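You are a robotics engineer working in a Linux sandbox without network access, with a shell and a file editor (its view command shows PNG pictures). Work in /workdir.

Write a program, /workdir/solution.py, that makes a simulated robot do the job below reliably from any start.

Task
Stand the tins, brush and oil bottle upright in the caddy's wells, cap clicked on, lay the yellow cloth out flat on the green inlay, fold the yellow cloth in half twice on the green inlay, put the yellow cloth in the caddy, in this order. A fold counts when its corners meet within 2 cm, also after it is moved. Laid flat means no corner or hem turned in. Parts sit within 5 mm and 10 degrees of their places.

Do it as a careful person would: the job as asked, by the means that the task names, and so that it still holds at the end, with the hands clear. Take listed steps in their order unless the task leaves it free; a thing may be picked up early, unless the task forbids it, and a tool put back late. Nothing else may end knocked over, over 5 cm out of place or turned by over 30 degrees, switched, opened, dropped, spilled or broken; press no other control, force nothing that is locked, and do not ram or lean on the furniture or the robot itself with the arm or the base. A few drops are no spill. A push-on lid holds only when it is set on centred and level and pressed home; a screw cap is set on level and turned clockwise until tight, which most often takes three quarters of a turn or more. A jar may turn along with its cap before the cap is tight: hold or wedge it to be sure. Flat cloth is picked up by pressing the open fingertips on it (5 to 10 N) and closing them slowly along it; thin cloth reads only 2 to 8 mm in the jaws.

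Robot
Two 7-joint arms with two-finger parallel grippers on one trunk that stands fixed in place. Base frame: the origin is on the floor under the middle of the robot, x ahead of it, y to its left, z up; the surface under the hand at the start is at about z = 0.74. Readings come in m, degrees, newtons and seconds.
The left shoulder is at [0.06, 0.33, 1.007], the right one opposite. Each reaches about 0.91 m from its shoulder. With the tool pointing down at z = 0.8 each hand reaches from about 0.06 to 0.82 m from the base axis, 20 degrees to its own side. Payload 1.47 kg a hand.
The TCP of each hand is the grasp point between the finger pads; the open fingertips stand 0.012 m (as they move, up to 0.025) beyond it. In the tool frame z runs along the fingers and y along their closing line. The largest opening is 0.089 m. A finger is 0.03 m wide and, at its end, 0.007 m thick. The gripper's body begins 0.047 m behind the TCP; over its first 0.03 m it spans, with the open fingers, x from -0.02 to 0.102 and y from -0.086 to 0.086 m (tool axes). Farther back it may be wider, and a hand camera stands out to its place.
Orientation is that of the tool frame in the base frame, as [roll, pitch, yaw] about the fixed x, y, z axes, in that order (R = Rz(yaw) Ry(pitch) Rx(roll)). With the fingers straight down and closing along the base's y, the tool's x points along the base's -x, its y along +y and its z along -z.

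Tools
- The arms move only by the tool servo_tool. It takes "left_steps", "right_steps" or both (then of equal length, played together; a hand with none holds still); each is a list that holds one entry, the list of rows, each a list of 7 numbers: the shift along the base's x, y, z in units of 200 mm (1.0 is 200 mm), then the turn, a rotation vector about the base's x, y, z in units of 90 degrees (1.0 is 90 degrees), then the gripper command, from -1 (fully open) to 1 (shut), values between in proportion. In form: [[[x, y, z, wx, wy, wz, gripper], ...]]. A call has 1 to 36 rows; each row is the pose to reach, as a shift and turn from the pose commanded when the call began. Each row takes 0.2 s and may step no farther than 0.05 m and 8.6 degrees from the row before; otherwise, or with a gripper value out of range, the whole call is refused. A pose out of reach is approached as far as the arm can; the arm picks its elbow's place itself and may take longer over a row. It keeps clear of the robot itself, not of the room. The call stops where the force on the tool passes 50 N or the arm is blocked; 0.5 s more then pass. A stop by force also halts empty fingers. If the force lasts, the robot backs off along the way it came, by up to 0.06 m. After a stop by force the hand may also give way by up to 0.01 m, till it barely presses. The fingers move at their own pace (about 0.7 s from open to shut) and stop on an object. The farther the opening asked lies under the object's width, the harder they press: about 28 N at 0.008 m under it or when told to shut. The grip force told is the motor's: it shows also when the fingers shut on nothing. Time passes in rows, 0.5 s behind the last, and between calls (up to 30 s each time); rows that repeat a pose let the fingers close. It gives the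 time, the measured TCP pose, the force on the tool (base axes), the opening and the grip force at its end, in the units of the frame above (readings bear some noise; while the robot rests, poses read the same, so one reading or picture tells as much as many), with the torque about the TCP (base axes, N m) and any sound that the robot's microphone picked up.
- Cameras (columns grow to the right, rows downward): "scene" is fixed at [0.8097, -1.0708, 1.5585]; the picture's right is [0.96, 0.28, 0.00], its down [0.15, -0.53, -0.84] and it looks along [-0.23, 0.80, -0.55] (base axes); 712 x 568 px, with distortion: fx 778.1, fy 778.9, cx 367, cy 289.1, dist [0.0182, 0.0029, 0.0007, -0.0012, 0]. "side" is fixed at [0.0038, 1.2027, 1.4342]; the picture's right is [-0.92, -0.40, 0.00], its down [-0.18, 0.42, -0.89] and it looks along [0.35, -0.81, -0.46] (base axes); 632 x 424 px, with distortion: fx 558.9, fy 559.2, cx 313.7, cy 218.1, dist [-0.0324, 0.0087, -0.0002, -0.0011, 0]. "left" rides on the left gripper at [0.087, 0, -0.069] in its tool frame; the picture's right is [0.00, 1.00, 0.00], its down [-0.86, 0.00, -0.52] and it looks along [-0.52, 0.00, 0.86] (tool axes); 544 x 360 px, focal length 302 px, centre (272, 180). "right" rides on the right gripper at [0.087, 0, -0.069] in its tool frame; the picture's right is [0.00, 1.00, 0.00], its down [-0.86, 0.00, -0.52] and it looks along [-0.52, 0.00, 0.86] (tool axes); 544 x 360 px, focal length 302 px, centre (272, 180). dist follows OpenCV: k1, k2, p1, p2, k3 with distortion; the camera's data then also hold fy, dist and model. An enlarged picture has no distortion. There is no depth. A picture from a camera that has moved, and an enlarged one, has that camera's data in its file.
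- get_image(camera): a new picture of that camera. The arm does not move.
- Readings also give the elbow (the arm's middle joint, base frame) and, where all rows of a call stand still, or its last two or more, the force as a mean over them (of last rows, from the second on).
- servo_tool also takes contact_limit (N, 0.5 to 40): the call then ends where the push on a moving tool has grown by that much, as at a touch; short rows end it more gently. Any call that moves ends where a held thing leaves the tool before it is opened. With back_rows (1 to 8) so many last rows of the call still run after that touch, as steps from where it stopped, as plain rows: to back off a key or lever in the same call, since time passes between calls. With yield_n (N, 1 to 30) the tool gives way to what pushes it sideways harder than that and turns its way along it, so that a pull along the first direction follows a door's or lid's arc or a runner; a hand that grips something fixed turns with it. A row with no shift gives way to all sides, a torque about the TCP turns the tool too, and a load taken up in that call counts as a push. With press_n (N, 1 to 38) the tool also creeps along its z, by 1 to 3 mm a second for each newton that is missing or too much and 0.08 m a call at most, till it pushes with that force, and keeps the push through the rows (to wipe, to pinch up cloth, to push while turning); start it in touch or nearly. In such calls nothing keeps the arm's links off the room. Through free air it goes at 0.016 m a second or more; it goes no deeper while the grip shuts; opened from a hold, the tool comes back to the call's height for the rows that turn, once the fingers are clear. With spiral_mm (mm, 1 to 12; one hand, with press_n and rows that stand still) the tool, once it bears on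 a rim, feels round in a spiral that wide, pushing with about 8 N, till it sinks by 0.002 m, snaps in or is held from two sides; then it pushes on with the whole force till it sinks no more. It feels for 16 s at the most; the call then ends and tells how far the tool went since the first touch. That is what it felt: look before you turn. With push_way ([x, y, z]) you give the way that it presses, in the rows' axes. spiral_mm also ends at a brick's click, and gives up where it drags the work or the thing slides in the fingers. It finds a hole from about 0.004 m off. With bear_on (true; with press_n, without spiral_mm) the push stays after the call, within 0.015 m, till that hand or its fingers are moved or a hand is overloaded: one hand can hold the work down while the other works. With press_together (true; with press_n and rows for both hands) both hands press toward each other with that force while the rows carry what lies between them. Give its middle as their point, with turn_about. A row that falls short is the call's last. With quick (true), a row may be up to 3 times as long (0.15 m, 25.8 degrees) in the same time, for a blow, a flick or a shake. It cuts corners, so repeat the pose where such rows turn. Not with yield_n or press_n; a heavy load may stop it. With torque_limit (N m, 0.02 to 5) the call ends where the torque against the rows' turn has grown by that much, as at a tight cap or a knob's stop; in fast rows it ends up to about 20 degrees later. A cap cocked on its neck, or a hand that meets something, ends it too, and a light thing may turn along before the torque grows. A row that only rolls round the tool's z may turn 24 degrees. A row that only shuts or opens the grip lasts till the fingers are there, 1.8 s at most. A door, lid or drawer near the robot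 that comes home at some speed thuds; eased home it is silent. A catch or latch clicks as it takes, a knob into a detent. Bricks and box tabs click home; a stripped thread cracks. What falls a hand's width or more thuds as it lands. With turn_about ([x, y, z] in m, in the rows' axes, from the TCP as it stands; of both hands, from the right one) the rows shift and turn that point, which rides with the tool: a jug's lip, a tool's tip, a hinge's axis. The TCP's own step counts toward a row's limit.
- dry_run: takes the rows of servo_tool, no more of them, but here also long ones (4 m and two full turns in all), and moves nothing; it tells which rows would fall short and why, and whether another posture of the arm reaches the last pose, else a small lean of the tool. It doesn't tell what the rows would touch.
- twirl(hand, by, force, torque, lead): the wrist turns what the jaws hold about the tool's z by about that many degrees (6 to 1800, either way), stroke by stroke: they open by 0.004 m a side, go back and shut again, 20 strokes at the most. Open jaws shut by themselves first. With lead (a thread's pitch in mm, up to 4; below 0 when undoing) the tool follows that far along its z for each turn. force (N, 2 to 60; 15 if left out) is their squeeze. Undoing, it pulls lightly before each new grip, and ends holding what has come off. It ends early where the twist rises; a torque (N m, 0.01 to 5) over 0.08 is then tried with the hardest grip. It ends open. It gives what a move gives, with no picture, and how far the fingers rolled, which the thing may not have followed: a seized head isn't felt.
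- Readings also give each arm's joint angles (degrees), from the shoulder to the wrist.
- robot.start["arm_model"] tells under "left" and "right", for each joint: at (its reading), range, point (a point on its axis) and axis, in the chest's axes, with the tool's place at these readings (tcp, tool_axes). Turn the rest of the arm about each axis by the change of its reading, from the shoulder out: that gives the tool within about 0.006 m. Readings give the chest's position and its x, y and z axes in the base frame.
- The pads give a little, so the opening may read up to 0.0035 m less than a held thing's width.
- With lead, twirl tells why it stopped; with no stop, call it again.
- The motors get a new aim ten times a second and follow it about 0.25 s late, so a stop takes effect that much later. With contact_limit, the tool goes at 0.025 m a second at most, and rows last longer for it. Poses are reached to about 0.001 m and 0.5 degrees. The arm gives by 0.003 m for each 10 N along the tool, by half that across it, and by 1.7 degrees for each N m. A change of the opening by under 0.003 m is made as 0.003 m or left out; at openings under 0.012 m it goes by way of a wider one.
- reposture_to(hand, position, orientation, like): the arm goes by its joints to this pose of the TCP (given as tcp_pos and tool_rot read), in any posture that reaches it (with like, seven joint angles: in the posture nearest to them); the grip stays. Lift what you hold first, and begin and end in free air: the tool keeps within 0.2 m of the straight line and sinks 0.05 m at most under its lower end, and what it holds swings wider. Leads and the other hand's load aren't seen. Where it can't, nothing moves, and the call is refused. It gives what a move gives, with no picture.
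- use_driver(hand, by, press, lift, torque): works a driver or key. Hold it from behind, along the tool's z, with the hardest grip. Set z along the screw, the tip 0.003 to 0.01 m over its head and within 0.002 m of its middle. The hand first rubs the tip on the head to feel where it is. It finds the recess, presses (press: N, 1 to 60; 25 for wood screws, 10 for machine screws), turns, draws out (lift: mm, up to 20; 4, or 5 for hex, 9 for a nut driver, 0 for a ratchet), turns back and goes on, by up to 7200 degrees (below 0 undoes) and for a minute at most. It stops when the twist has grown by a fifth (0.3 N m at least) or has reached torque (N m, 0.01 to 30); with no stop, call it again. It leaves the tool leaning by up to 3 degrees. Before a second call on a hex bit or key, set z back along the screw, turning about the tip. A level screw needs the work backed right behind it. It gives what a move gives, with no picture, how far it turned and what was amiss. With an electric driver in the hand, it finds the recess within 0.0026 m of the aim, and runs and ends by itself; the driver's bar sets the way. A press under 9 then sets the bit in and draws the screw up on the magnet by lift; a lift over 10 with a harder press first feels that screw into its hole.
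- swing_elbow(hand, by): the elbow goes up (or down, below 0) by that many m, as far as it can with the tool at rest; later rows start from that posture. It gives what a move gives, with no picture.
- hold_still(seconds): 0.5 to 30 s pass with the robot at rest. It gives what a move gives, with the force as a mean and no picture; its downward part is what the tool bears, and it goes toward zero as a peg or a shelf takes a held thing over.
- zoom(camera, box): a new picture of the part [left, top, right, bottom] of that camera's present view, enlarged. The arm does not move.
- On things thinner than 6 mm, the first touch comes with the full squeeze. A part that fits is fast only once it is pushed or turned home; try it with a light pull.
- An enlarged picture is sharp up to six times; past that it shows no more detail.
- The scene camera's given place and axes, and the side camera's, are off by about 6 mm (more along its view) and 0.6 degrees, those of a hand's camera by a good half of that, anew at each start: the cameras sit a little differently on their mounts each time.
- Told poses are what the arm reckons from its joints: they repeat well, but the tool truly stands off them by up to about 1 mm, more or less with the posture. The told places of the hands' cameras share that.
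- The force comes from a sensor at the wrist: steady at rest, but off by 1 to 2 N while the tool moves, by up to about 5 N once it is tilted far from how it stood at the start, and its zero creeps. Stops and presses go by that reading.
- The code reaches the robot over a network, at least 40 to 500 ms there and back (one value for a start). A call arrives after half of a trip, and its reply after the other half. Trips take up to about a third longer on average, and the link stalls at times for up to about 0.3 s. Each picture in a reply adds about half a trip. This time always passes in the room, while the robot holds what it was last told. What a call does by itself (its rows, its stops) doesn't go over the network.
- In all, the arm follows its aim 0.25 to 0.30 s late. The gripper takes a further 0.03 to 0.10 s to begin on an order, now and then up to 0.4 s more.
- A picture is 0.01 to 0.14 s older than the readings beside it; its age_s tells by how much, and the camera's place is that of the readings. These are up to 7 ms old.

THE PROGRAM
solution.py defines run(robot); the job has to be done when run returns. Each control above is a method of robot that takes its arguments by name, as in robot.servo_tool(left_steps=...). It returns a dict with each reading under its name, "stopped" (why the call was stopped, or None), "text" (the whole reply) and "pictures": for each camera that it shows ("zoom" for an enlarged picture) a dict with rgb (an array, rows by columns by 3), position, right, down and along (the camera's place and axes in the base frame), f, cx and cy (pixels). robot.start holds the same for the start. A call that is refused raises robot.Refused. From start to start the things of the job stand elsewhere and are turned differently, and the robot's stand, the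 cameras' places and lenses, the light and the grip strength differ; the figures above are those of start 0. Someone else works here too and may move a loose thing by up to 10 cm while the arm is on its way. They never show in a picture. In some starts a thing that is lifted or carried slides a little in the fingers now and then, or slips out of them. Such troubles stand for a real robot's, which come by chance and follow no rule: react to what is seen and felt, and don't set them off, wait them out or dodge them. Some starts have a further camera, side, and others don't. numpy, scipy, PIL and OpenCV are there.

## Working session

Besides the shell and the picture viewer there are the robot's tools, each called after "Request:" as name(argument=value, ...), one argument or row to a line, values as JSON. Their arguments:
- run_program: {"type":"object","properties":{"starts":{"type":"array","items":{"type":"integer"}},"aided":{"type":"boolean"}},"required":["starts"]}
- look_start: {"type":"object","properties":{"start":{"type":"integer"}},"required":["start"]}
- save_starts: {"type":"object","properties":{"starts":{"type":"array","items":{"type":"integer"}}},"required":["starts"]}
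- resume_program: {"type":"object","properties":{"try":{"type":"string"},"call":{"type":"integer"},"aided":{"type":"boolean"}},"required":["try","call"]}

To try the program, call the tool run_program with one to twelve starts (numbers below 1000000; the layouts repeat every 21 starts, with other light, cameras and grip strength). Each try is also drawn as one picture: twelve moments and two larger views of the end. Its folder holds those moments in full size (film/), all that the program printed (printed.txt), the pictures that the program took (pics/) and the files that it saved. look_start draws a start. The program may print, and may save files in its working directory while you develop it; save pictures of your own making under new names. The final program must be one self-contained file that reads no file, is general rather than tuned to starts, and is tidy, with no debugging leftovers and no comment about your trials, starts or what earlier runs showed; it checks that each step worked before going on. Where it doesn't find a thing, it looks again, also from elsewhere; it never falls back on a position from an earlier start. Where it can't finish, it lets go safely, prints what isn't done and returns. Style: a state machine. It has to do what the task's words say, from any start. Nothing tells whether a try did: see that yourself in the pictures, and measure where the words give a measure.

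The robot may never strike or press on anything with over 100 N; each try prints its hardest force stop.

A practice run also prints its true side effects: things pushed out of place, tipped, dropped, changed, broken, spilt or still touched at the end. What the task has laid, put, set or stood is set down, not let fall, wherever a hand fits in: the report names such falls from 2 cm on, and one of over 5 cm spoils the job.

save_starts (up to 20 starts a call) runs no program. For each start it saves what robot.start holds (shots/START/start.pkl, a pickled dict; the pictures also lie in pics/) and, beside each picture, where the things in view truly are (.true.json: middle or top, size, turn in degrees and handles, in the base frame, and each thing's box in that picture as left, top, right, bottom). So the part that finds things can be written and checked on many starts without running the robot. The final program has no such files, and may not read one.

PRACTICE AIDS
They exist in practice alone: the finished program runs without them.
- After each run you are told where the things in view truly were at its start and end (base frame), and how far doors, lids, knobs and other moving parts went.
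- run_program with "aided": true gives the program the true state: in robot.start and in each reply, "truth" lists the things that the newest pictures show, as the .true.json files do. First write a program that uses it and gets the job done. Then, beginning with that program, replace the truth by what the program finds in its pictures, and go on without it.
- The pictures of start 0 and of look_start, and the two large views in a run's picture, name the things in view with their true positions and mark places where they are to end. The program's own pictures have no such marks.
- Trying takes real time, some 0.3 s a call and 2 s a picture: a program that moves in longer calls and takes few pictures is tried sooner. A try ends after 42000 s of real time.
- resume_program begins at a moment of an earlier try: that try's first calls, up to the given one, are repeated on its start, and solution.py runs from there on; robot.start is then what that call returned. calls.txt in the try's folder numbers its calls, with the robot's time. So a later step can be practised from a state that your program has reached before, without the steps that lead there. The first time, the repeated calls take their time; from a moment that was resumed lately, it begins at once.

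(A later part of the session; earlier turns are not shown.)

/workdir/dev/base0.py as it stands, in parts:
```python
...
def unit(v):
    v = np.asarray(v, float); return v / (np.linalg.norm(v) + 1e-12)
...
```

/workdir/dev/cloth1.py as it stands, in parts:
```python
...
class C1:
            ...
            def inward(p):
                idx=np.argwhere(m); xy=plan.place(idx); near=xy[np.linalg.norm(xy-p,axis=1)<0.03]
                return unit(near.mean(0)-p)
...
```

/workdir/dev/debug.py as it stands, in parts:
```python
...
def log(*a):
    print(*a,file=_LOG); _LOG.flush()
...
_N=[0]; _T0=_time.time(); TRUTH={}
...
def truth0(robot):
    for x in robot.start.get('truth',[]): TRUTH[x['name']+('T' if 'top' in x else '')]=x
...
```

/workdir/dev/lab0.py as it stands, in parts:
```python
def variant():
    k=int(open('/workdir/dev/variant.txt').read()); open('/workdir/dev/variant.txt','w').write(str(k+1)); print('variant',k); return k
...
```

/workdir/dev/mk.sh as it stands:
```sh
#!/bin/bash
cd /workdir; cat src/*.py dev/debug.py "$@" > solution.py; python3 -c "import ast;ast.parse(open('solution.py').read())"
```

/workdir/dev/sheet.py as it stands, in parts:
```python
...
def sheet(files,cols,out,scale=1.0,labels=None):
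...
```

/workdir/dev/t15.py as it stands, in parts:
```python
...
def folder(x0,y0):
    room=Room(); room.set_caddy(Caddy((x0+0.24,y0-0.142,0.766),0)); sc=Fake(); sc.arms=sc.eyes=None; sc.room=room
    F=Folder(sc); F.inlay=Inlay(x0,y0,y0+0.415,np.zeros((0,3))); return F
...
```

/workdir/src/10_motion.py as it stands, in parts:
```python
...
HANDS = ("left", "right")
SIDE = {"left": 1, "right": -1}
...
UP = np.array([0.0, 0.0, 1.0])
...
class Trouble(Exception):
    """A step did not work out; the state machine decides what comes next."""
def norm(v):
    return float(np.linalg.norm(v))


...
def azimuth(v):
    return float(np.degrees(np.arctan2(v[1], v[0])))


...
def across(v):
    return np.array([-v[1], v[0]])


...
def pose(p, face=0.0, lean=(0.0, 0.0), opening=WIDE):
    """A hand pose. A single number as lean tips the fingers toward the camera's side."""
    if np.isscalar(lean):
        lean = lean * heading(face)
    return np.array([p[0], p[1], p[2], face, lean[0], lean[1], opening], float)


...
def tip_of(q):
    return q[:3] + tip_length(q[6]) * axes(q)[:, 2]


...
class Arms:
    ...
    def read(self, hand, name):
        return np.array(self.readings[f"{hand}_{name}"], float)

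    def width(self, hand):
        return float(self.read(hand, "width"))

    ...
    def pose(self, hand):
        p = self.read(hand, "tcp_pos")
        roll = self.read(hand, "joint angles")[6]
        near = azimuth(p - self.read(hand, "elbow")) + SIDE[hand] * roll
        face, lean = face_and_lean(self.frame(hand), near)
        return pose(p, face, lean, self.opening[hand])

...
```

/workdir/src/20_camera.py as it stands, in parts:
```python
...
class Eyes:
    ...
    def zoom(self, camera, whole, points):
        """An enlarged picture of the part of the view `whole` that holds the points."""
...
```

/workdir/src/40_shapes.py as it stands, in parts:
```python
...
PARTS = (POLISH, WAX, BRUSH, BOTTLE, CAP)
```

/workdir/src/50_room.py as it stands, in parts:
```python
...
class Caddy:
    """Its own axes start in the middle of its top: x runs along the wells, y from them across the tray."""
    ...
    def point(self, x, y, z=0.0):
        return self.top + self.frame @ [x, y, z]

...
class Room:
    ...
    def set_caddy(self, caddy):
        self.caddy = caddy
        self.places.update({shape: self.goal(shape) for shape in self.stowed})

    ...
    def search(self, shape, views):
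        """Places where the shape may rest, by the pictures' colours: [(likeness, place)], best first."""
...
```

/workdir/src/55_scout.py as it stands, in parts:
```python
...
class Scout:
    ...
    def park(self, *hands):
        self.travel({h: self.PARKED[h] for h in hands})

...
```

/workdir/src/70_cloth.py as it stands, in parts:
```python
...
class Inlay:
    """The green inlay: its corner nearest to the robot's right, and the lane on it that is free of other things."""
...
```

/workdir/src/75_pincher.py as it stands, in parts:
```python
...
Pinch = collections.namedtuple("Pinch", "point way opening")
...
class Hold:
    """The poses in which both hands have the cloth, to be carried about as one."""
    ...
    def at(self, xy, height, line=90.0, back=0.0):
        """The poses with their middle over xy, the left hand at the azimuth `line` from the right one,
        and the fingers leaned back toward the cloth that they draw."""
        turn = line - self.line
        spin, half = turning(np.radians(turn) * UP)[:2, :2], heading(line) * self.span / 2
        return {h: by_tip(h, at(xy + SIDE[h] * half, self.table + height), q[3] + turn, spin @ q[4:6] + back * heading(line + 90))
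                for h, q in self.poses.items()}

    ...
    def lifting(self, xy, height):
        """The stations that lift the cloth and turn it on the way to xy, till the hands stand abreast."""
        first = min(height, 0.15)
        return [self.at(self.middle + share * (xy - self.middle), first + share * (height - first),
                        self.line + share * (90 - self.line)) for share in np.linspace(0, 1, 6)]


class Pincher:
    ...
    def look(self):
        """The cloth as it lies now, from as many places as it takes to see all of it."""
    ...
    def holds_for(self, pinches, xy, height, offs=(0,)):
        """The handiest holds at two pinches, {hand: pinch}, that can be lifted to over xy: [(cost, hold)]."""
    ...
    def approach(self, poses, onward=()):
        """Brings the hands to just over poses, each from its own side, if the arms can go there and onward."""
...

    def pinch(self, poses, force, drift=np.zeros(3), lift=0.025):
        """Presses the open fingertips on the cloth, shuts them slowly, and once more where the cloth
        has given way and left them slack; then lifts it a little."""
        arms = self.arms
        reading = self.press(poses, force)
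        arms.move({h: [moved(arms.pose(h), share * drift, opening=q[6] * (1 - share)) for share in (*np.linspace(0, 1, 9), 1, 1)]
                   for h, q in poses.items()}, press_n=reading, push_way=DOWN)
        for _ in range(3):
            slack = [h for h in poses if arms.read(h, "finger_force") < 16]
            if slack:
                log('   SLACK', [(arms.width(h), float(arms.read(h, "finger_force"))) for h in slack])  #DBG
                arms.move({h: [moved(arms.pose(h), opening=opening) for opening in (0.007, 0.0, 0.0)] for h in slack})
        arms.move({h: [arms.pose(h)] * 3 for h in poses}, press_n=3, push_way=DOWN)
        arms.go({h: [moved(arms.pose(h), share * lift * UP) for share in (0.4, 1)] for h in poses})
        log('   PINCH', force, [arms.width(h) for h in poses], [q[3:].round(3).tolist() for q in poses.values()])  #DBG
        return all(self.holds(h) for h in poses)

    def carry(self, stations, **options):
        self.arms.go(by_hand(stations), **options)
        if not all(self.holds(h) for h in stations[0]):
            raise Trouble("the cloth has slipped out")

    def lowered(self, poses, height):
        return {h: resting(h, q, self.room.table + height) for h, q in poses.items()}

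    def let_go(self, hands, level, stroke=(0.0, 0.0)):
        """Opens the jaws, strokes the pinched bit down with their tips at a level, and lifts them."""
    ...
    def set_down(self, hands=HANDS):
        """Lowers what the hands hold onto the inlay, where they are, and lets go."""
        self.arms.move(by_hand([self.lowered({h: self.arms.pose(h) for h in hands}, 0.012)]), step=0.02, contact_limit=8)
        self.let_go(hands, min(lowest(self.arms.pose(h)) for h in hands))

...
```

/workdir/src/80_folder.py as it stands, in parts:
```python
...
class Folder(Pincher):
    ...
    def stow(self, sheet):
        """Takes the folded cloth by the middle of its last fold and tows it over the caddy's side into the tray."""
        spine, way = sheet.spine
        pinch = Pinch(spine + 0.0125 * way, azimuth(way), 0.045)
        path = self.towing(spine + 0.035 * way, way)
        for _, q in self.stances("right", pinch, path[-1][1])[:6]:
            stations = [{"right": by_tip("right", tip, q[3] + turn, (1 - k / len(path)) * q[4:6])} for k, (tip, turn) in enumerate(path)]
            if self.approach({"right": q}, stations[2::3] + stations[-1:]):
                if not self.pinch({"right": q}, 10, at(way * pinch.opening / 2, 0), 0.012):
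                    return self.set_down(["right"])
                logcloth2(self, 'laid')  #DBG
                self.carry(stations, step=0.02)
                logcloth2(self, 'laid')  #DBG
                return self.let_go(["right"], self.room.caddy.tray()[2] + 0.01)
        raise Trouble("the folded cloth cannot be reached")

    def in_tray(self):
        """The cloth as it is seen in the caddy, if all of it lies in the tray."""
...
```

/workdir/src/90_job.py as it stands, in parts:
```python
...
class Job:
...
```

View /tmp/a.png

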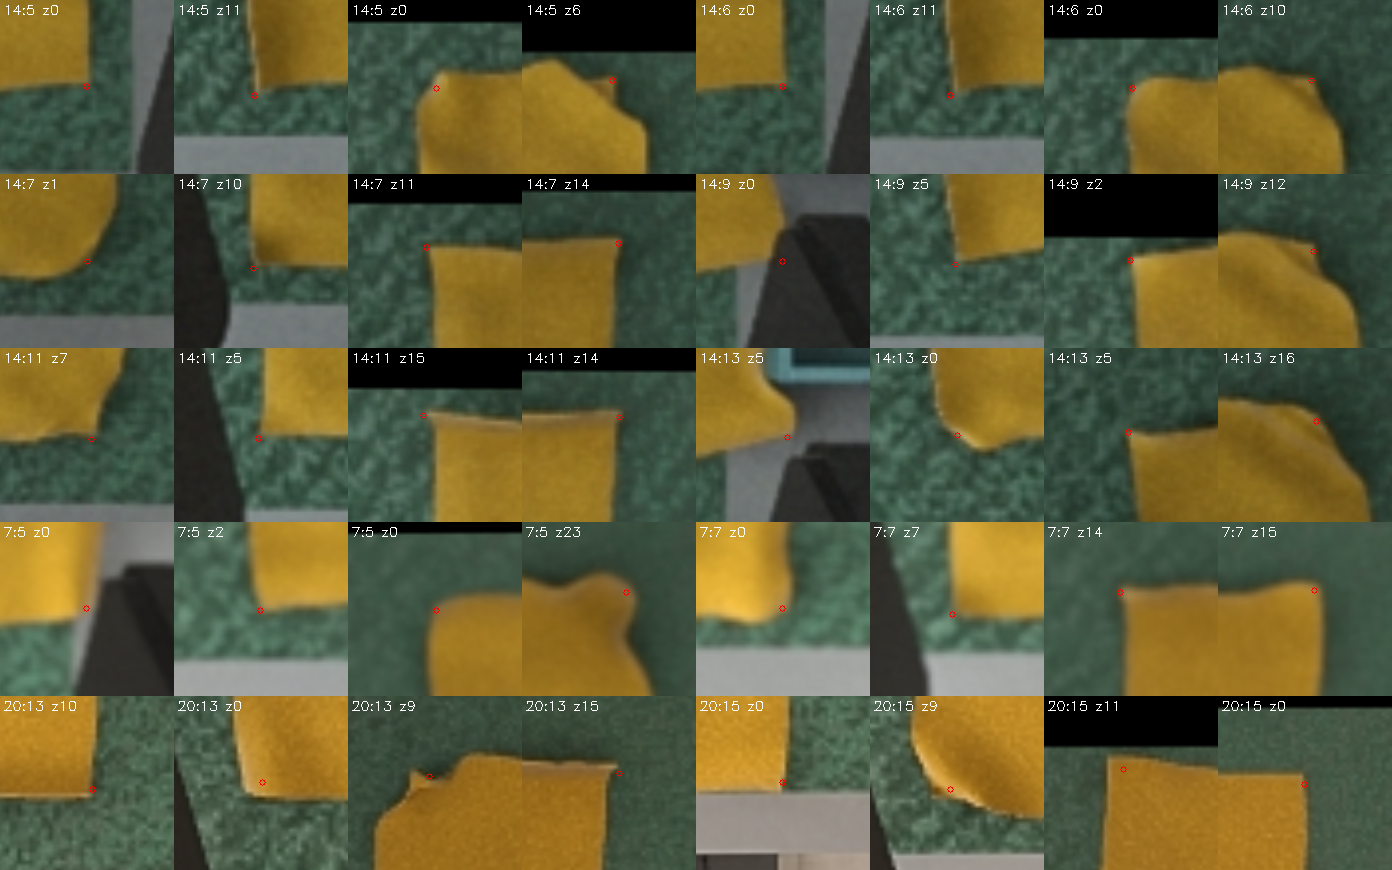

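```bash
cd /workdir; ls dev | tr '\n' ' '; python3 - <<'E'
def sub(f,a,b):
    s=open(f).read(); assert s.count(a)==1,(f,a,s.count(a)); open(f,'w').write(s.replace(a,b))
f='src/75_pincher.py'
sub(f,"def pinch(self, poses, force, drift=np.zeros(3), lift=0.025):","def pinch(self, poses, force, inward=None, lift=0.025):")
sub(f,'''        has given way and left them slack; then lifts it a little."""
        arms = self.arms
''','''        has given way and left them slack; then lifts it a little. A hand that has a way inward keeps
        that finger still, and sweeps the cloth's edge toward it with the other."""
        arms = self.arms
        drift = {h: at(inward[h], 0) * q[6] / 2 if inward else np.zeros(3) for h, q in poses.items()}
''')
sub(f,"share * drift, opening","share * drift[h], opening")
sub('src/80_folder.py','10, at(way * pinch.opening / 2, 0), 0.012)','10, {"right": way}, 0.012)')
E
cat > dev/lab2.py <<'E'
import re as _re
def job():
    import fcntl
    with open('/workdir/dev/variant.txt','r+') as f:
        fcntl.flock(f,fcntl.LOCK_EX); done=f.read().split()
        jobs=[eval(l) for l in open('/workdir/dev/jobs.txt').read().strip().split('\n')]
        for k,v in enumerate(jobs):
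            if str(k) not in done and fits(v): f.write(f' {k}'); return v
def nums(s): return [float(x) for x in _re.findall(r'-?\d+\.\d*(?:e[-+]?\d+)?',s)]
def setup(run):
    T=open(f'/workdir/runs/{run}/log.txt').read()
    v=nums(_re.search(r'   inlay (.*)',T).group(1))
    r=nums([l for l in _re.findall(r'   caddy \[[^]]*\][^[]*\[[^]]*\]',T) if not l.endswith('[]')][-1])
    return v[:3],v[3:7],v[7:13],r[5:11]
def fits(v):
    C={int(l.split()[0][1:]):l for l in open(f"/workdir/runs/{v['run']}/log.txt") if l.startswith('#')}
    m=_re.search(r't=([\d.]+)',C[v['call']]); return abs(float(m.group(1))-_START['time_s'])<0.25
def lab2(robot):
    global _START; _START=robot.start
    v=job(); log('JOB',v); inlay,caddy,left,right=setup(v.get('base',v['run']))
    log('   inlay',*inlay,0,caddy[:3],caddy[3],left); log('   caddy',caddy[:3],caddy[3],1.0,right)
    truth0(robot); J=Job(robot); A=J.arms
    J.room.stowed=list(PARTS); J.room.set_caddy(Caddy(caddy[:3],caddy[3])); J.room.table=caddy[2]-0.026
    J.folder.inlay=Inlay(*inlay,np.zeros((0,3))); J.scout.eyes.correction.update(left=np.array(left),right=np.array(right))
    A.opening={h:0.0 if A.width(h)<0.013 and A.read(h,'finger_force')>3 else A.width(h) for h in HANDS}
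    return v,J,A,J.folder
def shot(F,tag,p=None,size=0.17):
    V=F.eyes.look('scene'); p=np.mean([tip_of(F.arms.pose(h)) for h in HANDS],0)-0.04*UP if p is None else p
    Z=F.eyes.zoom('scene',V,p+size*np.vstack([np.eye(3),-np.eye(3)])); cv2.imwrite(f's{_N[0]:03d}_{tag}.png',Z.rgb[...,::-1])
    c=np.array(TRUTH['yellow cloth']['own_corners'])*1000; d=np.linalg.norm(c[:,None]-c[None],axis=2)
    log('   SHOT',tag,(c-c.mean(0)).round().astype(int).tolist(),'max',round(d.max()),'w',[F.arms.width(h) for h in HANDS])
E
cat > dev/m14.py <<'E'
def fold_side(self,sheet,v):
    near,y=self.inlay.near,self.inlay.right+0.23
    ends={'left':sheet.point(1,0.5),'right':sheet.point(0,0.5)}
    line=unit(ends['left']-ends['right']); inward={h:-SIDE[h]*line for h in HANDS}
    ins=dict(zip(HANDS,v.get('ins',(0.026,0.026))))
    pinches={h:Pinch(ends[h]+v.get('aim',0.018)*across(line)+inward[h]*(ins[h]-0.008)/2,azimuth(line),ins[h]+0.008) for h in HANDS}
    xy=np.array([near-0.01,y])
    for _,hold in self.holds_for(pinches,xy,0.16):
        if self.approach(hold.poses,hold.lifting(xy,0.16)): break
    else: raise Trouble('no hold')
    if not self.pinch(hold.poses,v.get('force',9),inward,0.012): shot(self,'missed'); return self.set_down()
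    shot(self,'pinched')
    hold=Hold({h:self.arms.pose(h) for h in HANDS},self.room.table)
    first=hold.at(hold.middle,0.06,hold.line)
    for h in HANDS: hold.poses[h][4:6]+=v.get('lean',35)*inward[h]
    hold.span+=v.get('span',0)
    self.carry([first,hold.at(hold.middle,0.16,hold.line)]+hold.lifting(xy,0.16)[1:],step=0.025)
    shot(self,'hung')
    back=v.get('back',15)
    for height in (0.16,0.05): self.carry([hold.at((near-0.09,y),height,back=back)]*2,step=0.025)
    way=[hold.at((near+x,y),height,back=back) for x,height in ((0.01,0.036),(0.094,0.025),(0.145,0.02))]
    self.carry(way+[self.lowered(way[-1],0.008)],step=0.02)
    shot(self,'laid')
    self.let_go(HANDS,self.room.table+0.01)
    shot(self,'free')
def run(robot):
    v,J,A,F=lab2(robot)
    for step in v['do']:
        if step=='l': sheet=F.look()
        if step=='v': fold_side(F,sheet,v)
        if step=='s': F.scout.park('left'); F.stow(sheet)
        if step=='t': log('tray',F.in_tray() is not None)
E
dev/mk.sh dev/lab2.py dev/m14.py; for s in 7 4 13 22; do awk '/===== fold_cloth/{n++} n==1 && /===== look_at_cloth/{print FILENAME,$NF; getline; print substr($0,1,60); exit}' runs/061_start$s/log.txt; done
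```

```text
a.png b.png base0.py cloth1.py corr10.pkl corr14.pkl corr17.pkl corr2.pkl corr6.pkl crn.py debug.py e1.py e2.py e3.py e4.py e5.py e6.py e7.py e8.py e9.py env.py fitcaddy.py flow.py full.py jobs.txt kv.py l1.py l2.py l3.py l4.py l5.py l6.py l7.py l8.py lab0.py lab1.py ld.py lf.py lg.py lh.py li.py lq.py ls.py m1.py m10.py m11.py m12.py m13.py m2.py m3.py m4.py m5.py m6.py m7.py m8.py m9.py ma.py mb.py mc.py md.py mk.sh old_folder.py old_folder2.py pl1.py sheet.py sheets.py src_ctx4 t1.py t10.py t11.py t12.py t13.py t14.py t15.py t2.py t3.py t4.py t5.py t6.py t7.py t8.out t8.py t9.py tops.py truth.py variant.txt runs/061_start7/log.txt 434
#435 servo_tool t=812.8 real4  n23 L[0.5407, 0.0018, 1.1184]
runs/061_start4/log.txt 502
#503 servo_tool t=886.7 real3  n23 L[0.537, 0.0991, 1.1179][
runs/061_start13/log.txt 398
#399 servo_tool t=707.8 real4  n23 L[0.541, 0.0999, 1.1191][
runs/061_start22/log.txt 427
#428 servo_tool t=729.0 real4  n23 L[0.5411, 0.1519, 1.1193]
```

```bash
cd /workdir; ls; ls src dev; wc -l src/*.py; cat dev/mk.sh; cat dev/lab2.py; cat dev/m14.py
```

```text
dev
pics
runs
shots
solution.py
src
start0
dev:
a.png
b.png
base0.py
cloth1.py
corr10.pkl
corr14.pkl
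corr17.pkl
corr2.pkl
corr6.pkl
crn.py
debug.py
e1.py
e2.py
e3.py
e4.py
e5.py
e6.py
e7.py
e8.py
e9.py
env.py
fitcaddy.py
flow.py
full.py
jobs.txt
kv.py
l1.py
l2.py
l3.py
l4.py
l5.py
l6.py
l7.py
l8.py
lab0.py
lab1.py
lab2.py
ld.py
lf.py
lg.py
lh.py
li.py
lq.py
ls.py
m1.py
m10.py
m11.py
m12.py
m13.py
m14.py
m2.py
m3.py
m4.py
m5.py
m6.py
m7.py
m8.py
m9.py
ma.py
mb.py
mc.py
md.py
mk.sh
old_folder.py
old_folder2.py
pl1.py
sheet.py
sheets.py
src_ctx4
t1.py
t10.py
t11.py
t12.py
t13.py
t14.py
t15.py
t2.py
t3.py
t4.py
t5.py
t6.py
t7.py
t8.out
t8.py
t9.py
tops.py
truth.py
variant.txt

src:
10_motion.py
20_camera.py
30_edges.py
40_shapes.py
50_room.py
55_scout.py
60_grips.py
65_stower.py
70_cloth.py
75_pincher.py
80_folder.py
90_job.py
   334 src/10_motion.py
   209 src/20_camera.py
    80 src/30_edges.py
   158 src/40_shapes.py
   150 src/50_room.py
   115 src/55_scout.py
   116 src/60_grips.py
   252 src/65_stower.py
   183 src/70_cloth.py
   233 src/75_pincher.py
   284 src/80_folder.py
   190 src/90_job.py
  2304 total
#!/bin/bash
cd /workdir; cat src/*.py dev/debug.py "$@" > solution.py; python3 -c "import ast;ast.parse(open('solution.py').read())"
import re as _re
def job():
    import fcntl
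    with open('/workdir/dev/variant.txt','r+') as f:
        fcntl.flock(f,fcntl.LOCK_EX); done=f.read().split()
        jobs=[eval(l) for l in open('/workdir/dev/jobs.txt').read().strip().split('\n')]
        for k,v in enumerate(jobs):
            if str(k) not in done and fits(v): f.write(f' {k}'); return v
def nums(s): return [float(x) for x in _re.findall(r'-?\d+\.\d*(?:e[-+]?\d+)?',s)]
def setup(run):
    T=open(f'/workdir/runs/{run}/log.txt').read()
    v=nums(_re.search(r'   inlay (.*)',T).group(1))
    r=nums([l for l in _re.findall(r'   caddy \[[^]]*\][^[]*\[[^]]*\]',T) if not l.endswith('[]')][-1])
    return v[:3],v[3:7],v[7:13],r[5:11]
def fits(v):
    C={int(l.split()[0][1:]):l for l in open(f"/workdir/runs/{v['run']}/log.txt") if l.startswith('#')}
    m=_re.search(r't=([\d.]+)',C[v['call']]); return abs(float(m.group(1))-_START['time_s'])<0.25
def lab2(robot):
    global _START; _START=robot.start
    v=job(); log('JOB',v); inlay,caddy,left,right=setup(v.get('base',v['run']))
    log('   inlay',*inlay,0,caddy[:3],caddy[3],left); log('   caddy',caddy[:3],caddy[3],1.0,right)
    truth0(robot); J=Job(robot); A=J.arms
    J.room.stowed=list(PARTS); J.room.set_caddy(Caddy(caddy[:3],caddy[3])); J.room.table=caddy[2]-0.026
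    J.folder.inlay=Inlay(*inlay,np.zeros((0,3))); J.scout.eyes.correction.update(left=np.array(left),right=np.array(right))
    A.opening={h:0.0 if A.width(h)<0.013 and A.read(h,'finger_force')>3 else A.width(h) for h in HANDS}
    return v,J,A,J.folder
def shot(F,tag,p=None,size=0.17):
    V=F.eyes.look('scene'); p=np.mean([tip_of(F.arms.pose(h)) for h in HANDS],0)-0.04*UP if p is None else p
    Z=F.eyes.zoom('scene',V,p+size*np.vstack([np.eye(3),-np.eye(3)])); cv2.imwrite(f's{_N[0]:03d}_{tag}.png',Z.rgb[...,::-1])
    c=np.array(TRUTH['yellow cloth']['own_corners'])*1000; d=np.linalg.norm(c[:,None]-c[None],axis=2)
    log('   SHOT',tag,(c-c.mean(0)).round().astype(int).tolist(),'max',round(d.max()),'w',[F.arms.width(h) for h in HANDS])
def fold_side(self,sheet,v):
    near,y=self.inlay.near,self.inlay.right+0.23
    ends={'left':sheet.point(1,0.5),'right':sheet.point(0,0.5)}
    line=unit(ends['left']-ends['right']); inward={h:-SIDE[h]*line for h in HANDS}
    ins=dict(zip(HANDS,v.get('ins',(0.026,0.026))))
    pinches={h:Pinch(ends[h]+v.get('aim',0.018)*across(line)+inward[h]*(ins[h]-0.008)/2,azimuth(line),ins[h]+0.008) for h in HANDS}
    xy=np.array([near-0.01,y])
    for _,hold in self.holds_for(pinches,xy,0.16):
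        if self.approach(hold.poses,hold.lifting(xy,0.16)): break
    else: raise Trouble('no hold')
    if not self.pinch(hold.poses,v.get('force',9),inward,0.012): shot(self,'missed'); return self.set_down()
    shot(self,'pinched')
    hold=Hold({h:self.arms.pose(h) for h in HANDS},self.room.table)
    first=hold.at(hold.middle,0.06,hold.line)
    for h in HANDS: hold.poses[h][4:6]+=v.get('lean',35)*inward[h]
    hold.span+=v.get('span',0)
    self.carry([first,hold.at(hold.middle,0.16,hold.line)]+hold.lifting(xy,0.16)[1:],step=0.025)
    shot(self,'hung')
    back=v.get('back',15)
    for height in (0.16,0.05): self.carry([hold.at((near-0.09,y),height,back=back)]*2,step=0.025)
    way=[hold.at((near+x,y),height,back=back) for x,height in ((0.01,0.036),(0.094,0.025),(0.145,0.02))]
    self.carry(way+[self.lowered(way[-1],0.008)],step=0.02)
    shot(self,'laid')
    self.let_go(HANDS,self.room.table+0.01)
    shot(self,'free')
def run(robot):
    v,J,A,F=lab2(robot)
    for step in v['do']:
        if step=='l': sheet=F.look()
        if step=='v': fold_side(F,sheet,v)
        if step=='s': F.scout.park('left'); F.stow(sheet)
        if step=='t': log('tray',F.in_tray() is not None)
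```

```bash
cd /workdir; cat src/10_motion.py src/20_camera.py
```

```text
import collections
import contextlib
import functools
import itertools

import cv2
import numpy as np
from scipy import ndimage
from scipy.spatial.transform import Rotation

# ----------------------------------------------------------------------------
# Geometry of the robot
#
# A hand pose is the vector [x, y, z, face, lean_x, lean_y, opening]: the TCP,
# the azimuth of the camera's side of the hand, the lean of the fingers from
# straight down (degrees, toward where they point) and the jaws' opening.
# ----------------------------------------------------------------------------

HANDS = ("left", "right")
SIDE = {"left": 1, "right": -1}
SHOULDER = {h: np.array([0.06, 0.33 * SIDE[h], 1.007]) for h in HANDS}
WIDE = 0.089
PAD = 0.0147
REACH = 0.632
UP = np.array([0.0, 0.0, 1.0])
CAMERA_MOUNT = np.array([0.087, 0.0, -0.069])


class Trouble(Exception):
    """A step did not work out; the state machine decides what comes next."""


def norm(v):
    return float(np.linalg.norm(v))


def unit(v):
    v = np.asarray(v, float)
    return v / (np.linalg.norm(v) + 1e-12)


def heading(degrees):
    return np.array([np.cos(np.radians(degrees)), np.sin(np.radians(degrees))])


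def azimuth(v):
    return float(np.degrees(np.arctan2(v[1], v[0])))


def wrap(degrees, period=360.0):
    return (degrees + period / 2) % period - period / 2


def across(v):
    return np.array([-v[1], v[0]])


def at(xy, z):
    return np.array([xy[0], xy[1], z], float)


def pose(p, face=0.0, lean=(0.0, 0.0), opening=WIDE):
    """A hand pose. A single number as lean tips the fingers toward the camera's side."""
    if np.isscalar(lean):
        lean = lean * heading(face)
    return np.array([p[0], p[1], p[2], face, lean[0], lean[1], opening], float)


def moved(q, by=(0.0, 0.0, 0.0), z=None, opening=None):
    q = np.array(q, float)
    q[:3] += by
    if z is not None:
        q[2] = z
    if opening is not None:
        q[6] = opening
    return q


def lean_matrix(lean):
    return Rotation.from_rotvec([lean[1], -lean[0], 0.0], degrees=True).as_matrix()


def axes(q):
    """The tool's axes (columns) in the base frame."""
    c, s = heading(q[3])
    return lean_matrix(q[4:6]) @ np.array([[c, s, 0.0], [s, -c, 0.0], [0.0, 0.0, -1.0]])


def face_and_lean(frame, near):
    z = frame[:, 2]
    lean = unit(z[:2]) * np.degrees(np.arccos(np.clip(-z[2], -1, 1)))
    face = azimuth(lean_matrix(lean).T @ frame[:, 0])
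    return near + wrap(face - near), lean


def outward(hand, p):
    return azimuth(np.asarray(p)[:2] - SHOULDER[hand][:2])


def wrist(hand, q):
    z = axes(q)[:, 2]
    flange = q[:3] - 0.247 * z
    d = at(heading(outward(hand, flange)), -0.15)
    return flange - 0.076 * unit(d - (d @ z) * z)


def in_reach(hand, q):
    return (norm(wrist(hand, q) - SHOULDER[hand]) < REACH
            and abs(q[3] - outward(hand, q)) < 160)


def drawn_in(hand, q):
    """The pose, brought toward the shoulder as far as is needed to reach it."""
    excess = norm(wrist(hand, q) - SHOULDER[hand]) - REACH + 0.01
    return moved(q, at(-max(excess, 0) * heading(outward(hand, q)), 0))


def tip_length(opening):
    """How far the fingertips stand beyond the TCP."""
    return 0.025 - 0.0131 * ((opening - 0.017) / 0.072) ** 2


def tip_of(q):
    return q[:3] + tip_length(q[6]) * axes(q)[:, 2]


def by_tip(hand, tip, face, lean=(0.0, 0.0)):
    """The pose that has the shut fingertips at a point, leaned on away from the shoulder until it is in reach."""
    q = pose(tip, face, lean, 0.0)
    while True:
        q[:3] = tip - tip_length(0.0) * axes(q)[:, 2]
        if norm(wrist(hand, q) - SHOULDER[hand]) < REACH - 0.004 or norm(q[4:6]) > 80:
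            return q
        q[4:6] += heading(outward(hand, tip))


@functools.lru_cache(maxsize=256)
def hand_model(opening):
    """Spheres (x, y, z, radius in the tool's axes) that trace the fingers and cover the rest of the hand."""
    half, tip = opening / 2, tip_length(opening)
    parts = []
    for s in (-1, 1):
        for back, thick in ((0, 0.007), (0.011, 0.01), (0.023, 0.013), (0.036, 0.016)):
            parts += [(x, s * (half + y), tip - back, 0) for x in (-PAD, -PAD / 2, 0, PAD / 2, PAD) for y in (0, thick)]
        parts += [(0, s * (half + 0.016), tip - 0.05, 0.016), (0, s * (half + 0.026), -0.062, 0.019),
                  (0, s * 0.022, -0.077, 0.03), (0, s * 0.015, -0.115, 0.04)]
    parts += [(0, 0, -z, 0.048) for z in (0.16, 0.2, 0.24, 0.28)]
    parts += [(*CAMERA_MOUNT, 0.02), (0.06, 0, -0.1, 0.014), (-0.053, 0, -0.112, 0.03)]
    return np.array(parts)


def hand_spheres(q):
    model = hand_model(round(q[6], 3))
    return q[:3] + model[:, :3] @ axes(q).T, model[:, 3]


def lowest(q):
    centres, radii = hand_spheres(q)
    return (centres[:, 2] - radii).min()


def strain(hand, q):
    """How awkward a pose is for the arm; infinite if it is out of reach."""
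    if not in_reach(hand, q):
        return np.inf
    span = norm(wrist(hand, q) - SHOULDER[hand])
    back = -q[4:6] @ heading(outward(hand, q))
    return (max(0, span - 0.57) * 15 + max(0, 0.33 - span) * 15 + max(0, back) / 25
            + max(0, abs(q[3] - outward(hand, q)) - 120) / 40)


def pose_of(hand, p, frame, opening):
    face, lean = face_and_lean(frame, outward(hand, p))
    return pose(p, face, lean, opening)


def wrist_spheres(hand, q):
    """The wrist, with the motor that stands out to one side of it or the other."""
    w = wrist(hand, q)
    side = unit(np.cross(axes(q)[:, 2], at(heading(outward(hand, w)), -0.15)))
    return w + np.outer((-0.11, 0.0, 0.11), side), np.array([0.045, 0.055, 0.045])


def arm_spheres(hand, q):
    """The hand and the forearm, with the elbow taken to be up."""
    centres, radii = hand_spheres(q)
    w = wrist(hand, q)
    span = min(norm(w - SHOULDER[hand]), 0.645)
    along = unit(w - SHOULDER[hand])
    a = (span ** 2 + 0.298 ** 2 - 0.351 ** 2) / (2 * span)
    elbow = SHOULDER[hand] + a * along + np.sqrt(max(0.298 ** 2 - a ** 2, 0)) * unit(UP - along[2] * along)
    forearm = np.linspace(w, elbow, 8)
    return np.vstack([centres, forearm]), np.concatenate([radii, np.full(8, 0.055)])


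def gap_between(a, b):
    distance = np.linalg.norm(a[0][:, None] - b[0][None], axis=2)
    return float((distance - a[1][:, None] - b[1][None]).min())


def arms_gap(left, right):
    return gap_between(arm_spheres("left", left), arm_spheres("right", right))


def by_hand(stations):
    """A list of {hand: pose} as {hand: [poses]}."""
    return {h: [poses[h] for poses in stations] for h in stations[0]}


class Arms:
    """Moves the hands along straight pieces between poses and keeps the last readings."""

    def __init__(self, robot):
        self.robot = robot
        self.readings = robot.start
        self.snaps = 0
        self.opening = {h: 0.0 if robot.start[h + "_finger_force"] > 4 else robot.start[h + "_width"]
                        for h in HANDS}

    def call(self, name, **arguments):
        try:
            reply = getattr(self.robot, name)(**arguments)
        except self.robot.Refused as refusal:
            raise Trouble(f"{name} was refused: {refusal}") from None
        if "left_tcp_pos" in reply:
            self.readings = reply
            self.snaps += any("heard" in line and "snap" in line for line in reply["text"].splitlines())
        return reply

    def read(self, hand, name):
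        return np.array(self.readings[f"{hand}_{name}"], float)

    def width(self, hand):
        return float(self.read(hand, "width"))

    def force(self, hand):
        return self.read(hand, "wrist_force")

    def frame(self, hand):
        return Rotation.from_euler("xyz", self.read(hand, "tool_rot"), degrees=True).as_matrix()

    def pose(self, hand):
        p = self.read(hand, "tcp_pos")
        roll = self.read(hand, "joint angles")[6]
        near = azimuth(p - self.read(hand, "elbow")) + SIDE[hand] * roll
        face, lean = face_and_lean(self.frame(hand), near)
        return pose(p, face, lean, self.opening[hand])

    def rows(self, ways, step, turn):
        """Cuts the ways of one or both hands into rows that they play together."""
        last = {h: self.pose(h) for h in ways}
        rows = {h: [] for h in ways}
        for goals in zip(*ways.values()):
            count = 1
            for h, q in zip(ways, goals):
                d = q - last[h]
                count = max(count, int(np.ceil(norm(d[:3]) / step)),
                            int(np.ceil((abs(d[3]) + norm(d[4:6])) / turn)))
            for h, q in zip(ways, goals):
                rows[h] += [last[h] + (q - last[h]) * k / count for k in range(1, count + 1)]
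                last[h] = q
        return rows

    def steps(self, hand, rows):
        """The rows in the servo's units; each turn is told the way round that follows on from the last."""
        p, frame = self.read(hand, "tcp_pos"), self.frame(hand)
        steps, last = [], np.zeros(3)
        for q in rows:
            turn = Rotation.from_matrix(axes(q) @ frame.T).as_rotvec(degrees=True)
            last = min(turn, turn - 360 * unit(turn), key=lambda t: norm(t - last))
            steps.append([float(v) for v in (*(q[:3] - p) / 0.2, *last / 90, np.clip(1 - 2 * q[6] / WIDE, -1, 1))])
        return [steps]

    def move(self, ways, step=0.045, turn=7.0, **options):
        """Plays ways ({hand: [poses]}); returns why it was stopped, or None."""
        rows = self.rows(ways, step, turn)
        total, done = len(next(iter(rows.values()))), 0
        while done < total:
            count = min(36, total - done)
            for h in rows:
                start = self.pose(h)
                swing = [abs(q[3] - start[3]) + norm(q[4:6] - start[4:6]) for q in rows[h][done:done + count]]
                count = min([count] + [max(k, 1) for k, s in enumerate(swing) if s > 125])
            part = {h: rows[h][done:done + count] for h in rows}
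            reply = self.call("servo_tool", **{h + "_steps": self.steps(h, part[h]) for h in part}, **options)
            for h in part:
                self.opening[h] = part[h][-1][6]
            done += count
            if reply["stopped"]:
                return reply["stopped"]
            if done < total and any(norm(self.read(h, "tcp_pos") - part[h][-1][:3]) > 0.004 for h in part):
                if any(norm(self.read(h, "tcp_pos") - part[h][-1][:3]) > 0.03 for h in part):
                    return "fell short"
                rows, done = self.rows({h: rows[h][done:] for h in rows}, step * 1.02, turn * 1.02), 0
                total = len(next(iter(rows.values())))
        return None

    def go(self, ways, slack=0.012, **options):
        """A move through free air that has to arrive."""
        stopped = self.move(ways, **options)
        for h, way in ways.items():
            q = self.pose(h)
            if norm(q[:3] - way[-1][:3]) > slack or norm(q[3:6] - way[-1][3:6]) > 8:
                raise Trouble(f"the {h} hand did not arrive ({stopped or 'out of reach'})")

    def can_follow(self, ways):
        """Whether the robot's own check finds all of the ways in reach."""
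        for coarse in (1, 1.5, 2, 3):
            rows = self.rows(ways, 0.1 * coarse, 25 * coarse)
            if all(len(part) <= 36 for part in rows.values()):
                break
        steps = {h + "_steps": self.steps(h, part[:36]) for h, part in rows.items()}
        return "every row is in reach" in self.call("dry_run", **steps)["text"]

    def shift(self, hand, by=(0.0, 0.0, 0.0), opening=None, **options):
        return self.move({hand: [moved(self.pose(hand), by, opening=opening)]}, **options)

    def reposture(self, hand, by=(0.0, 0.0, 0.0)):
        """Goes to a plain posture with the elbow up, and shifts the hand on the way."""
        joints = self.read(hand, "joint angles")
        log('   UNWIND', hand, joints)  #DBG
        with contextlib.suppress(Trouble):
            self.call("reposture_to", hand=hand, position=(self.read(hand, "tcp_pos") + by).tolist(),
                      orientation=self.read(hand, "tool_rot").tolist(), like=[0.0, -15.0, 0.0, 115.0, 0.0, *joints[5:].tolist()])
        log('   UNWOUND', hand, self.read(hand, "joint angles"))  #DBG

    def is_wound_up(self, hand):
        return np.abs(self.read(hand, "joint angles")[[0, 2]]).max() > 135

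    def unlock(self, hand):
        """Bends an elbow that has been stretched past straight, which no straight move can do."""
        if self.read(hand, "joint angles")[3] < 25:
            self.shift(hand, 0.06 * UP, step=0.01)
            self.reposture(hand, at(-0.07 * heading(outward(hand, self.pose(hand))), 0.05))


# ----------------------------------------------------------------------------
# Pictures
# ----------------------------------------------------------------------------

class View:
    """A picture together with the place of its camera."""

    def __init__(self, picture, tool=None, correction=None, grey=None):
        self.rgb = np.ascontiguousarray(picture["rgb"])
        self.grey = usual_grey(self.rgb) if grey is None else grey
        self.position = np.array(picture["position"], float)
        self.axes = np.array([picture["right"], picture["down"], picture["along"]], float).T
        self.focal = np.array([picture["f"], picture.get("fy", picture["f"])], float)
        self.centre = np.array([picture["cx"], picture["cy"]], float) - 0.5
        self.distortion = np.array(picture.get("dist", np.zeros(5)), float)
        self.tool = tool
        self.told = self.position, self.axes
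        if correction is not None:
            self.correct(correction)

    def correct(self, correction):
        """Applies a shift and a turn, both in the camera's own axes, to its told place."""
        position, frame = self.told
        self.position = position + frame @ correction[:3]
        self.axes = frame @ Rotation.from_rotvec(correction[3:6]).as_matrix()

    def project(self, points):
        local = (np.asarray(points, float) - self.position) @ self.axes
        xy = local[..., :2] / np.maximum(local[..., 2:], 1e-4)
        if self.distortion.any():
            k1, k2, p1, p2, k3 = self.distortion
            x, y = np.clip(xy[..., 0], -1.2, 1.2), np.clip(xy[..., 1], -1.2, 1.2)
            r2 = x * x + y * y
            radial = 1 + r2 * (k1 + r2 * (k2 + r2 * k3))
            xy = np.stack([x * radial + 2 * p1 * x * y + p2 * (r2 + 2 * x * x),
                           y * radial + p1 * (r2 + 2 * y * y) + 2 * p2 * x * y], -1)
        return xy * self.focal + self.centre

    def rays(self, pixels):
        xy = (np.asarray(pixels, float) - self.centre) / self.focal
        if self.distortion.any():
            xy = cv2.undistortPoints(xy.reshape(-1, 1, 2), np.eye(3), self.distortion).reshape(xy.shape)
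        return np.concatenate([xy, np.ones_like(xy[..., :1])], -1) @ self.axes.T

    def on_level(self, pixels, z):
        """Where the pixels' rays meet the height z."""
        rays = self.rays(pixels)
        return self.position + rays * ((z - self.position[2]) / np.minimum(rays[..., 2:], -1e-3))

    def shows(self, points, margin=0):
        u = self.project(points)
        height, width = self.rgb.shape[:2]
        return ((u[..., 0] > margin) & (u[..., 0] < width - 1 - margin)
                & (u[..., 1] > margin) & (u[..., 1] < height - 1 - margin))

    def sees(self, points):
        """Which points are in the picture and not behind the camera's own fingers."""
        return self.shows(points, 3) & (self.sample(self.clear, points) > 0.99)

    def sample(self, image, points):
        """The values of an image of this view's size where the points appear."""
        u = np.clip(self.project(points), -9, 9999).astype(np.float32)
        if u.ndim == 2:
            u = np.vstack([u, [(0, 0)]]).astype(np.float32)[None]
            return cv2.remap(image, u, None, cv2.INTER_LINEAR)[0, :-1]
        return cv2.remap(image, u, None, cv2.INTER_LINEAR)

    def tones(self):
        return cv2.GaussianBlur(self.rgb.astype(np.float32), (0, 0), 0.9) / np.float32(self.rgb.mean() + 10)

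    def colours(self):
        """How far each pixel is of each named colour (0 to 1), with the table's colour taken as grey."""
        r, g, b, light = shares(self.rgb * (100 / self.grey))
        light = light / 100
        plain = ramp(np.abs(r - g), 0.07, 0.04) * ramp(np.abs(r - b - 0.02), 0.1, 0.06)
        maps = {"red": ramp(r - g, 0.15, 0.25),
                "yellow": ramp(r - b, 0.1, 0.2) * ramp(r - g, 0.22, 0.16) * ramp(r - g, -0.02, 0.03),
                "cream": plain * ramp(light + 8 * (r - b), 1.45, 1.95),
                "black": plain * ramp(light, 0.75, 0.5),
                "steel": plain * ramp(light, 0.5, 0.8),
                "tan": ramp(r - b, 0.05, 0.1) * ramp(r - b, 0.28, 0.22) * ramp(r - g, 0.0, 0.03),
                "blue": ramp(b - r, 0.12, 0.2) * ramp(b - g, 0.05, 0.11),
                "teal": ramp(b - r, 0.06, 0.11) * ramp(g - r, 0.04, 0.08) * ramp(b - g, 0.08, 0.05),
                "green": ramp(g - r, 0.03, 0.08) * ramp(g - b, 0.015, 0.045)}
        return {name: (image * self.clear).astype(np.float32) for name, image in maps.items()}

    def clear(self):
        """1 in the picture, but 0 where a hand camera's own fingers may hide the room."""
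        mask = np.zeros(self.rgb.shape[:2], np.uint8)
        if self.tool is not None:
            half, tip = self.tool[6] / 2, tip_length(self.tool[6])
            for s in (-1, 1):
                for ys, zs in (((half - 0.003, half + 0.014), (tip + 0.002, -0.03)),
                               ((half - 0.003, half + 0.035), (tip - 0.036, -0.055))):
                    box = np.array([(x, s * y, z) for x in (-0.018, 0.018) for y in ys for z in zs])
                    u = self.project(self.tool[:3] + box @ axes(self.tool).T)
                    cv2.fillConvexPoly(mask, cv2.convexHull(np.round(u).astype(np.int32)), 1)
        return 1 - cv2.dilate(mask, disc(1)).astype(np.float32)


class Plan:
    """A level grid on the table onto which pictures are laid; its rows run along x, its columns along y."""

    def __init__(self, low, high, cell):
        self.low, self.cell = np.array(low, float), cell
        self.shape = tuple(np.round((np.array(high) - self.low) / cell).astype(int))

    def points(self, z):
        i, j = np.indices(self.shape)
        return np.stack([self.low[0] + i * self.cell, self.low[1] + j * self.cell, np.full(self.shape, z)], -1)

    def place(self, index):
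        return self.low + np.asarray(index, float) * self.cell

    def index(self, xy):
        return (np.asarray(xy, float)[..., :2] - self.low) / self.cell

    def value(self, image, xy):
        index = np.moveaxis(np.atleast_2d(self.index(xy)), -1, 0)
        return ndimage.map_coordinates(np.asarray(image, np.float32), index, order=1)

    def lay(self, view, z):
        """The picture laid onto the height z, and where it is valid."""
        points = self.points(z)
        return view.sample(view.rgb, points), view.sees(points)


class Eyes:
    """Takes pictures, with each camera's mounting error taken out as far as it is known."""

    def __init__(self, arms):
        self.arms = arms
        self.correction = {}
        self.grey = {}

    def view(self, camera, picture):
        tool = moved(self.arms.pose(camera), opening=self.arms.width(camera)) if camera in HANDS else None
        return View(picture, tool, self.correction.get(camera), self.grey.get(camera))

    def look(self, camera):
        return self.view(camera, self.arms.call("get_image", camera=camera)["pictures"][camera])

    def zoom(self, camera, whole, points):
        """An enlarged picture of the part of the view `whole` that holds the points."""
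        height, width = whole.rgb.shape[:2]
        u = whole.project(points)
        size = np.clip(max(np.ptp(u[:, 0]) / width, np.ptp(u[:, 1]) / height), 1 / 6, 1)
        half = size * np.array([width, height]) / 2
        middle = np.clip((u.min(0) + u.max(0)) / 2, half, np.array([width, height]) - half)
        box = [int(round(v)) for v in (*(middle - half), *(middle + half))]
        return self.view(camera, self.arms.call("zoom", camera=camera, box=box)["pictures"]["zoom"])


def viewing(target, distance, face=0.0, slant=0.0, opening=WIDE):
    """The hand pose whose camera looks at the target; with no slant it looks straight down,
    with a positive one it stands off to the camera's side of the hand."""
    q = pose((0, 0, 0), face, 31.1 - slant, opening)
    frame = axes(q)
    along = frame @ np.array([-0.517, 0.0, 0.856])
    q[:3] = np.asarray(target, float) - distance * along - frame @ CAMERA_MOUNT
    return q


def shares(rgb, blur=0.8):
    """Each colour's share of a pixel's brightness, and that brightness."""
    image = cv2.GaussianBlur(rgb.astype(np.float32), (0, 0), blur) if blur else rgb.astype(np.float32)
    total = image.sum(-1) + 6
    return image[..., 0] / total, image[..., 1] / total, image[..., 2] / total, total / 3


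def ramp(x, low, high):
    return np.clip((x - low) / (high - low), 0, 1)


def usual_grey(rgb):
    """The middle colour of a picture's paler, nearly colourless pixels."""
    r, g, b, light = shares(rgb)
    tint = np.abs(r - g) + np.abs(b - g) + (light < np.percentile(light, 30))
    return np.maximum(np.median(rgb[tint <= np.percentile(tint, 25)], axis=0), 1.0)


def pieces(mask, least=1):
    """The connected pieces of a mask, largest first."""
    count, labels, stats, _ = cv2.connectedComponentsWithStats(mask.astype(np.uint8))
    order = sorted(range(1, count), key=lambda k: -stats[k, cv2.CC_STAT_AREA])
    return [labels == k for k in order[:12] if stats[k, cv2.CC_STAT_AREA] >= least]


def disc(radius):
    return cv2.getStructuringElement(cv2.MORPH_ELLIPSE, (2 * radius + 1, 2 * radius + 1))


def opened(mask, radius):
    return cv2.morphologyEx(mask.astype(np.uint8), cv2.MORPH_OPEN, disc(radius)) > 0


def closed(mask, radius):
    return cv2.morphologyEx(mask.astype(np.uint8), cv2.MORPH_CLOSE, disc(radius)) > 0


def outline(mask):
    """The outer border of a mask as (row, column) points."""
    borders, _ = cv2.findContours(mask.astype(np.uint8), cv2.RETR_EXTERNAL, cv2.CHAIN_APPROX_NONE)
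    return max(borders, key=len)[:, 0, ::-1].astype(float)
```

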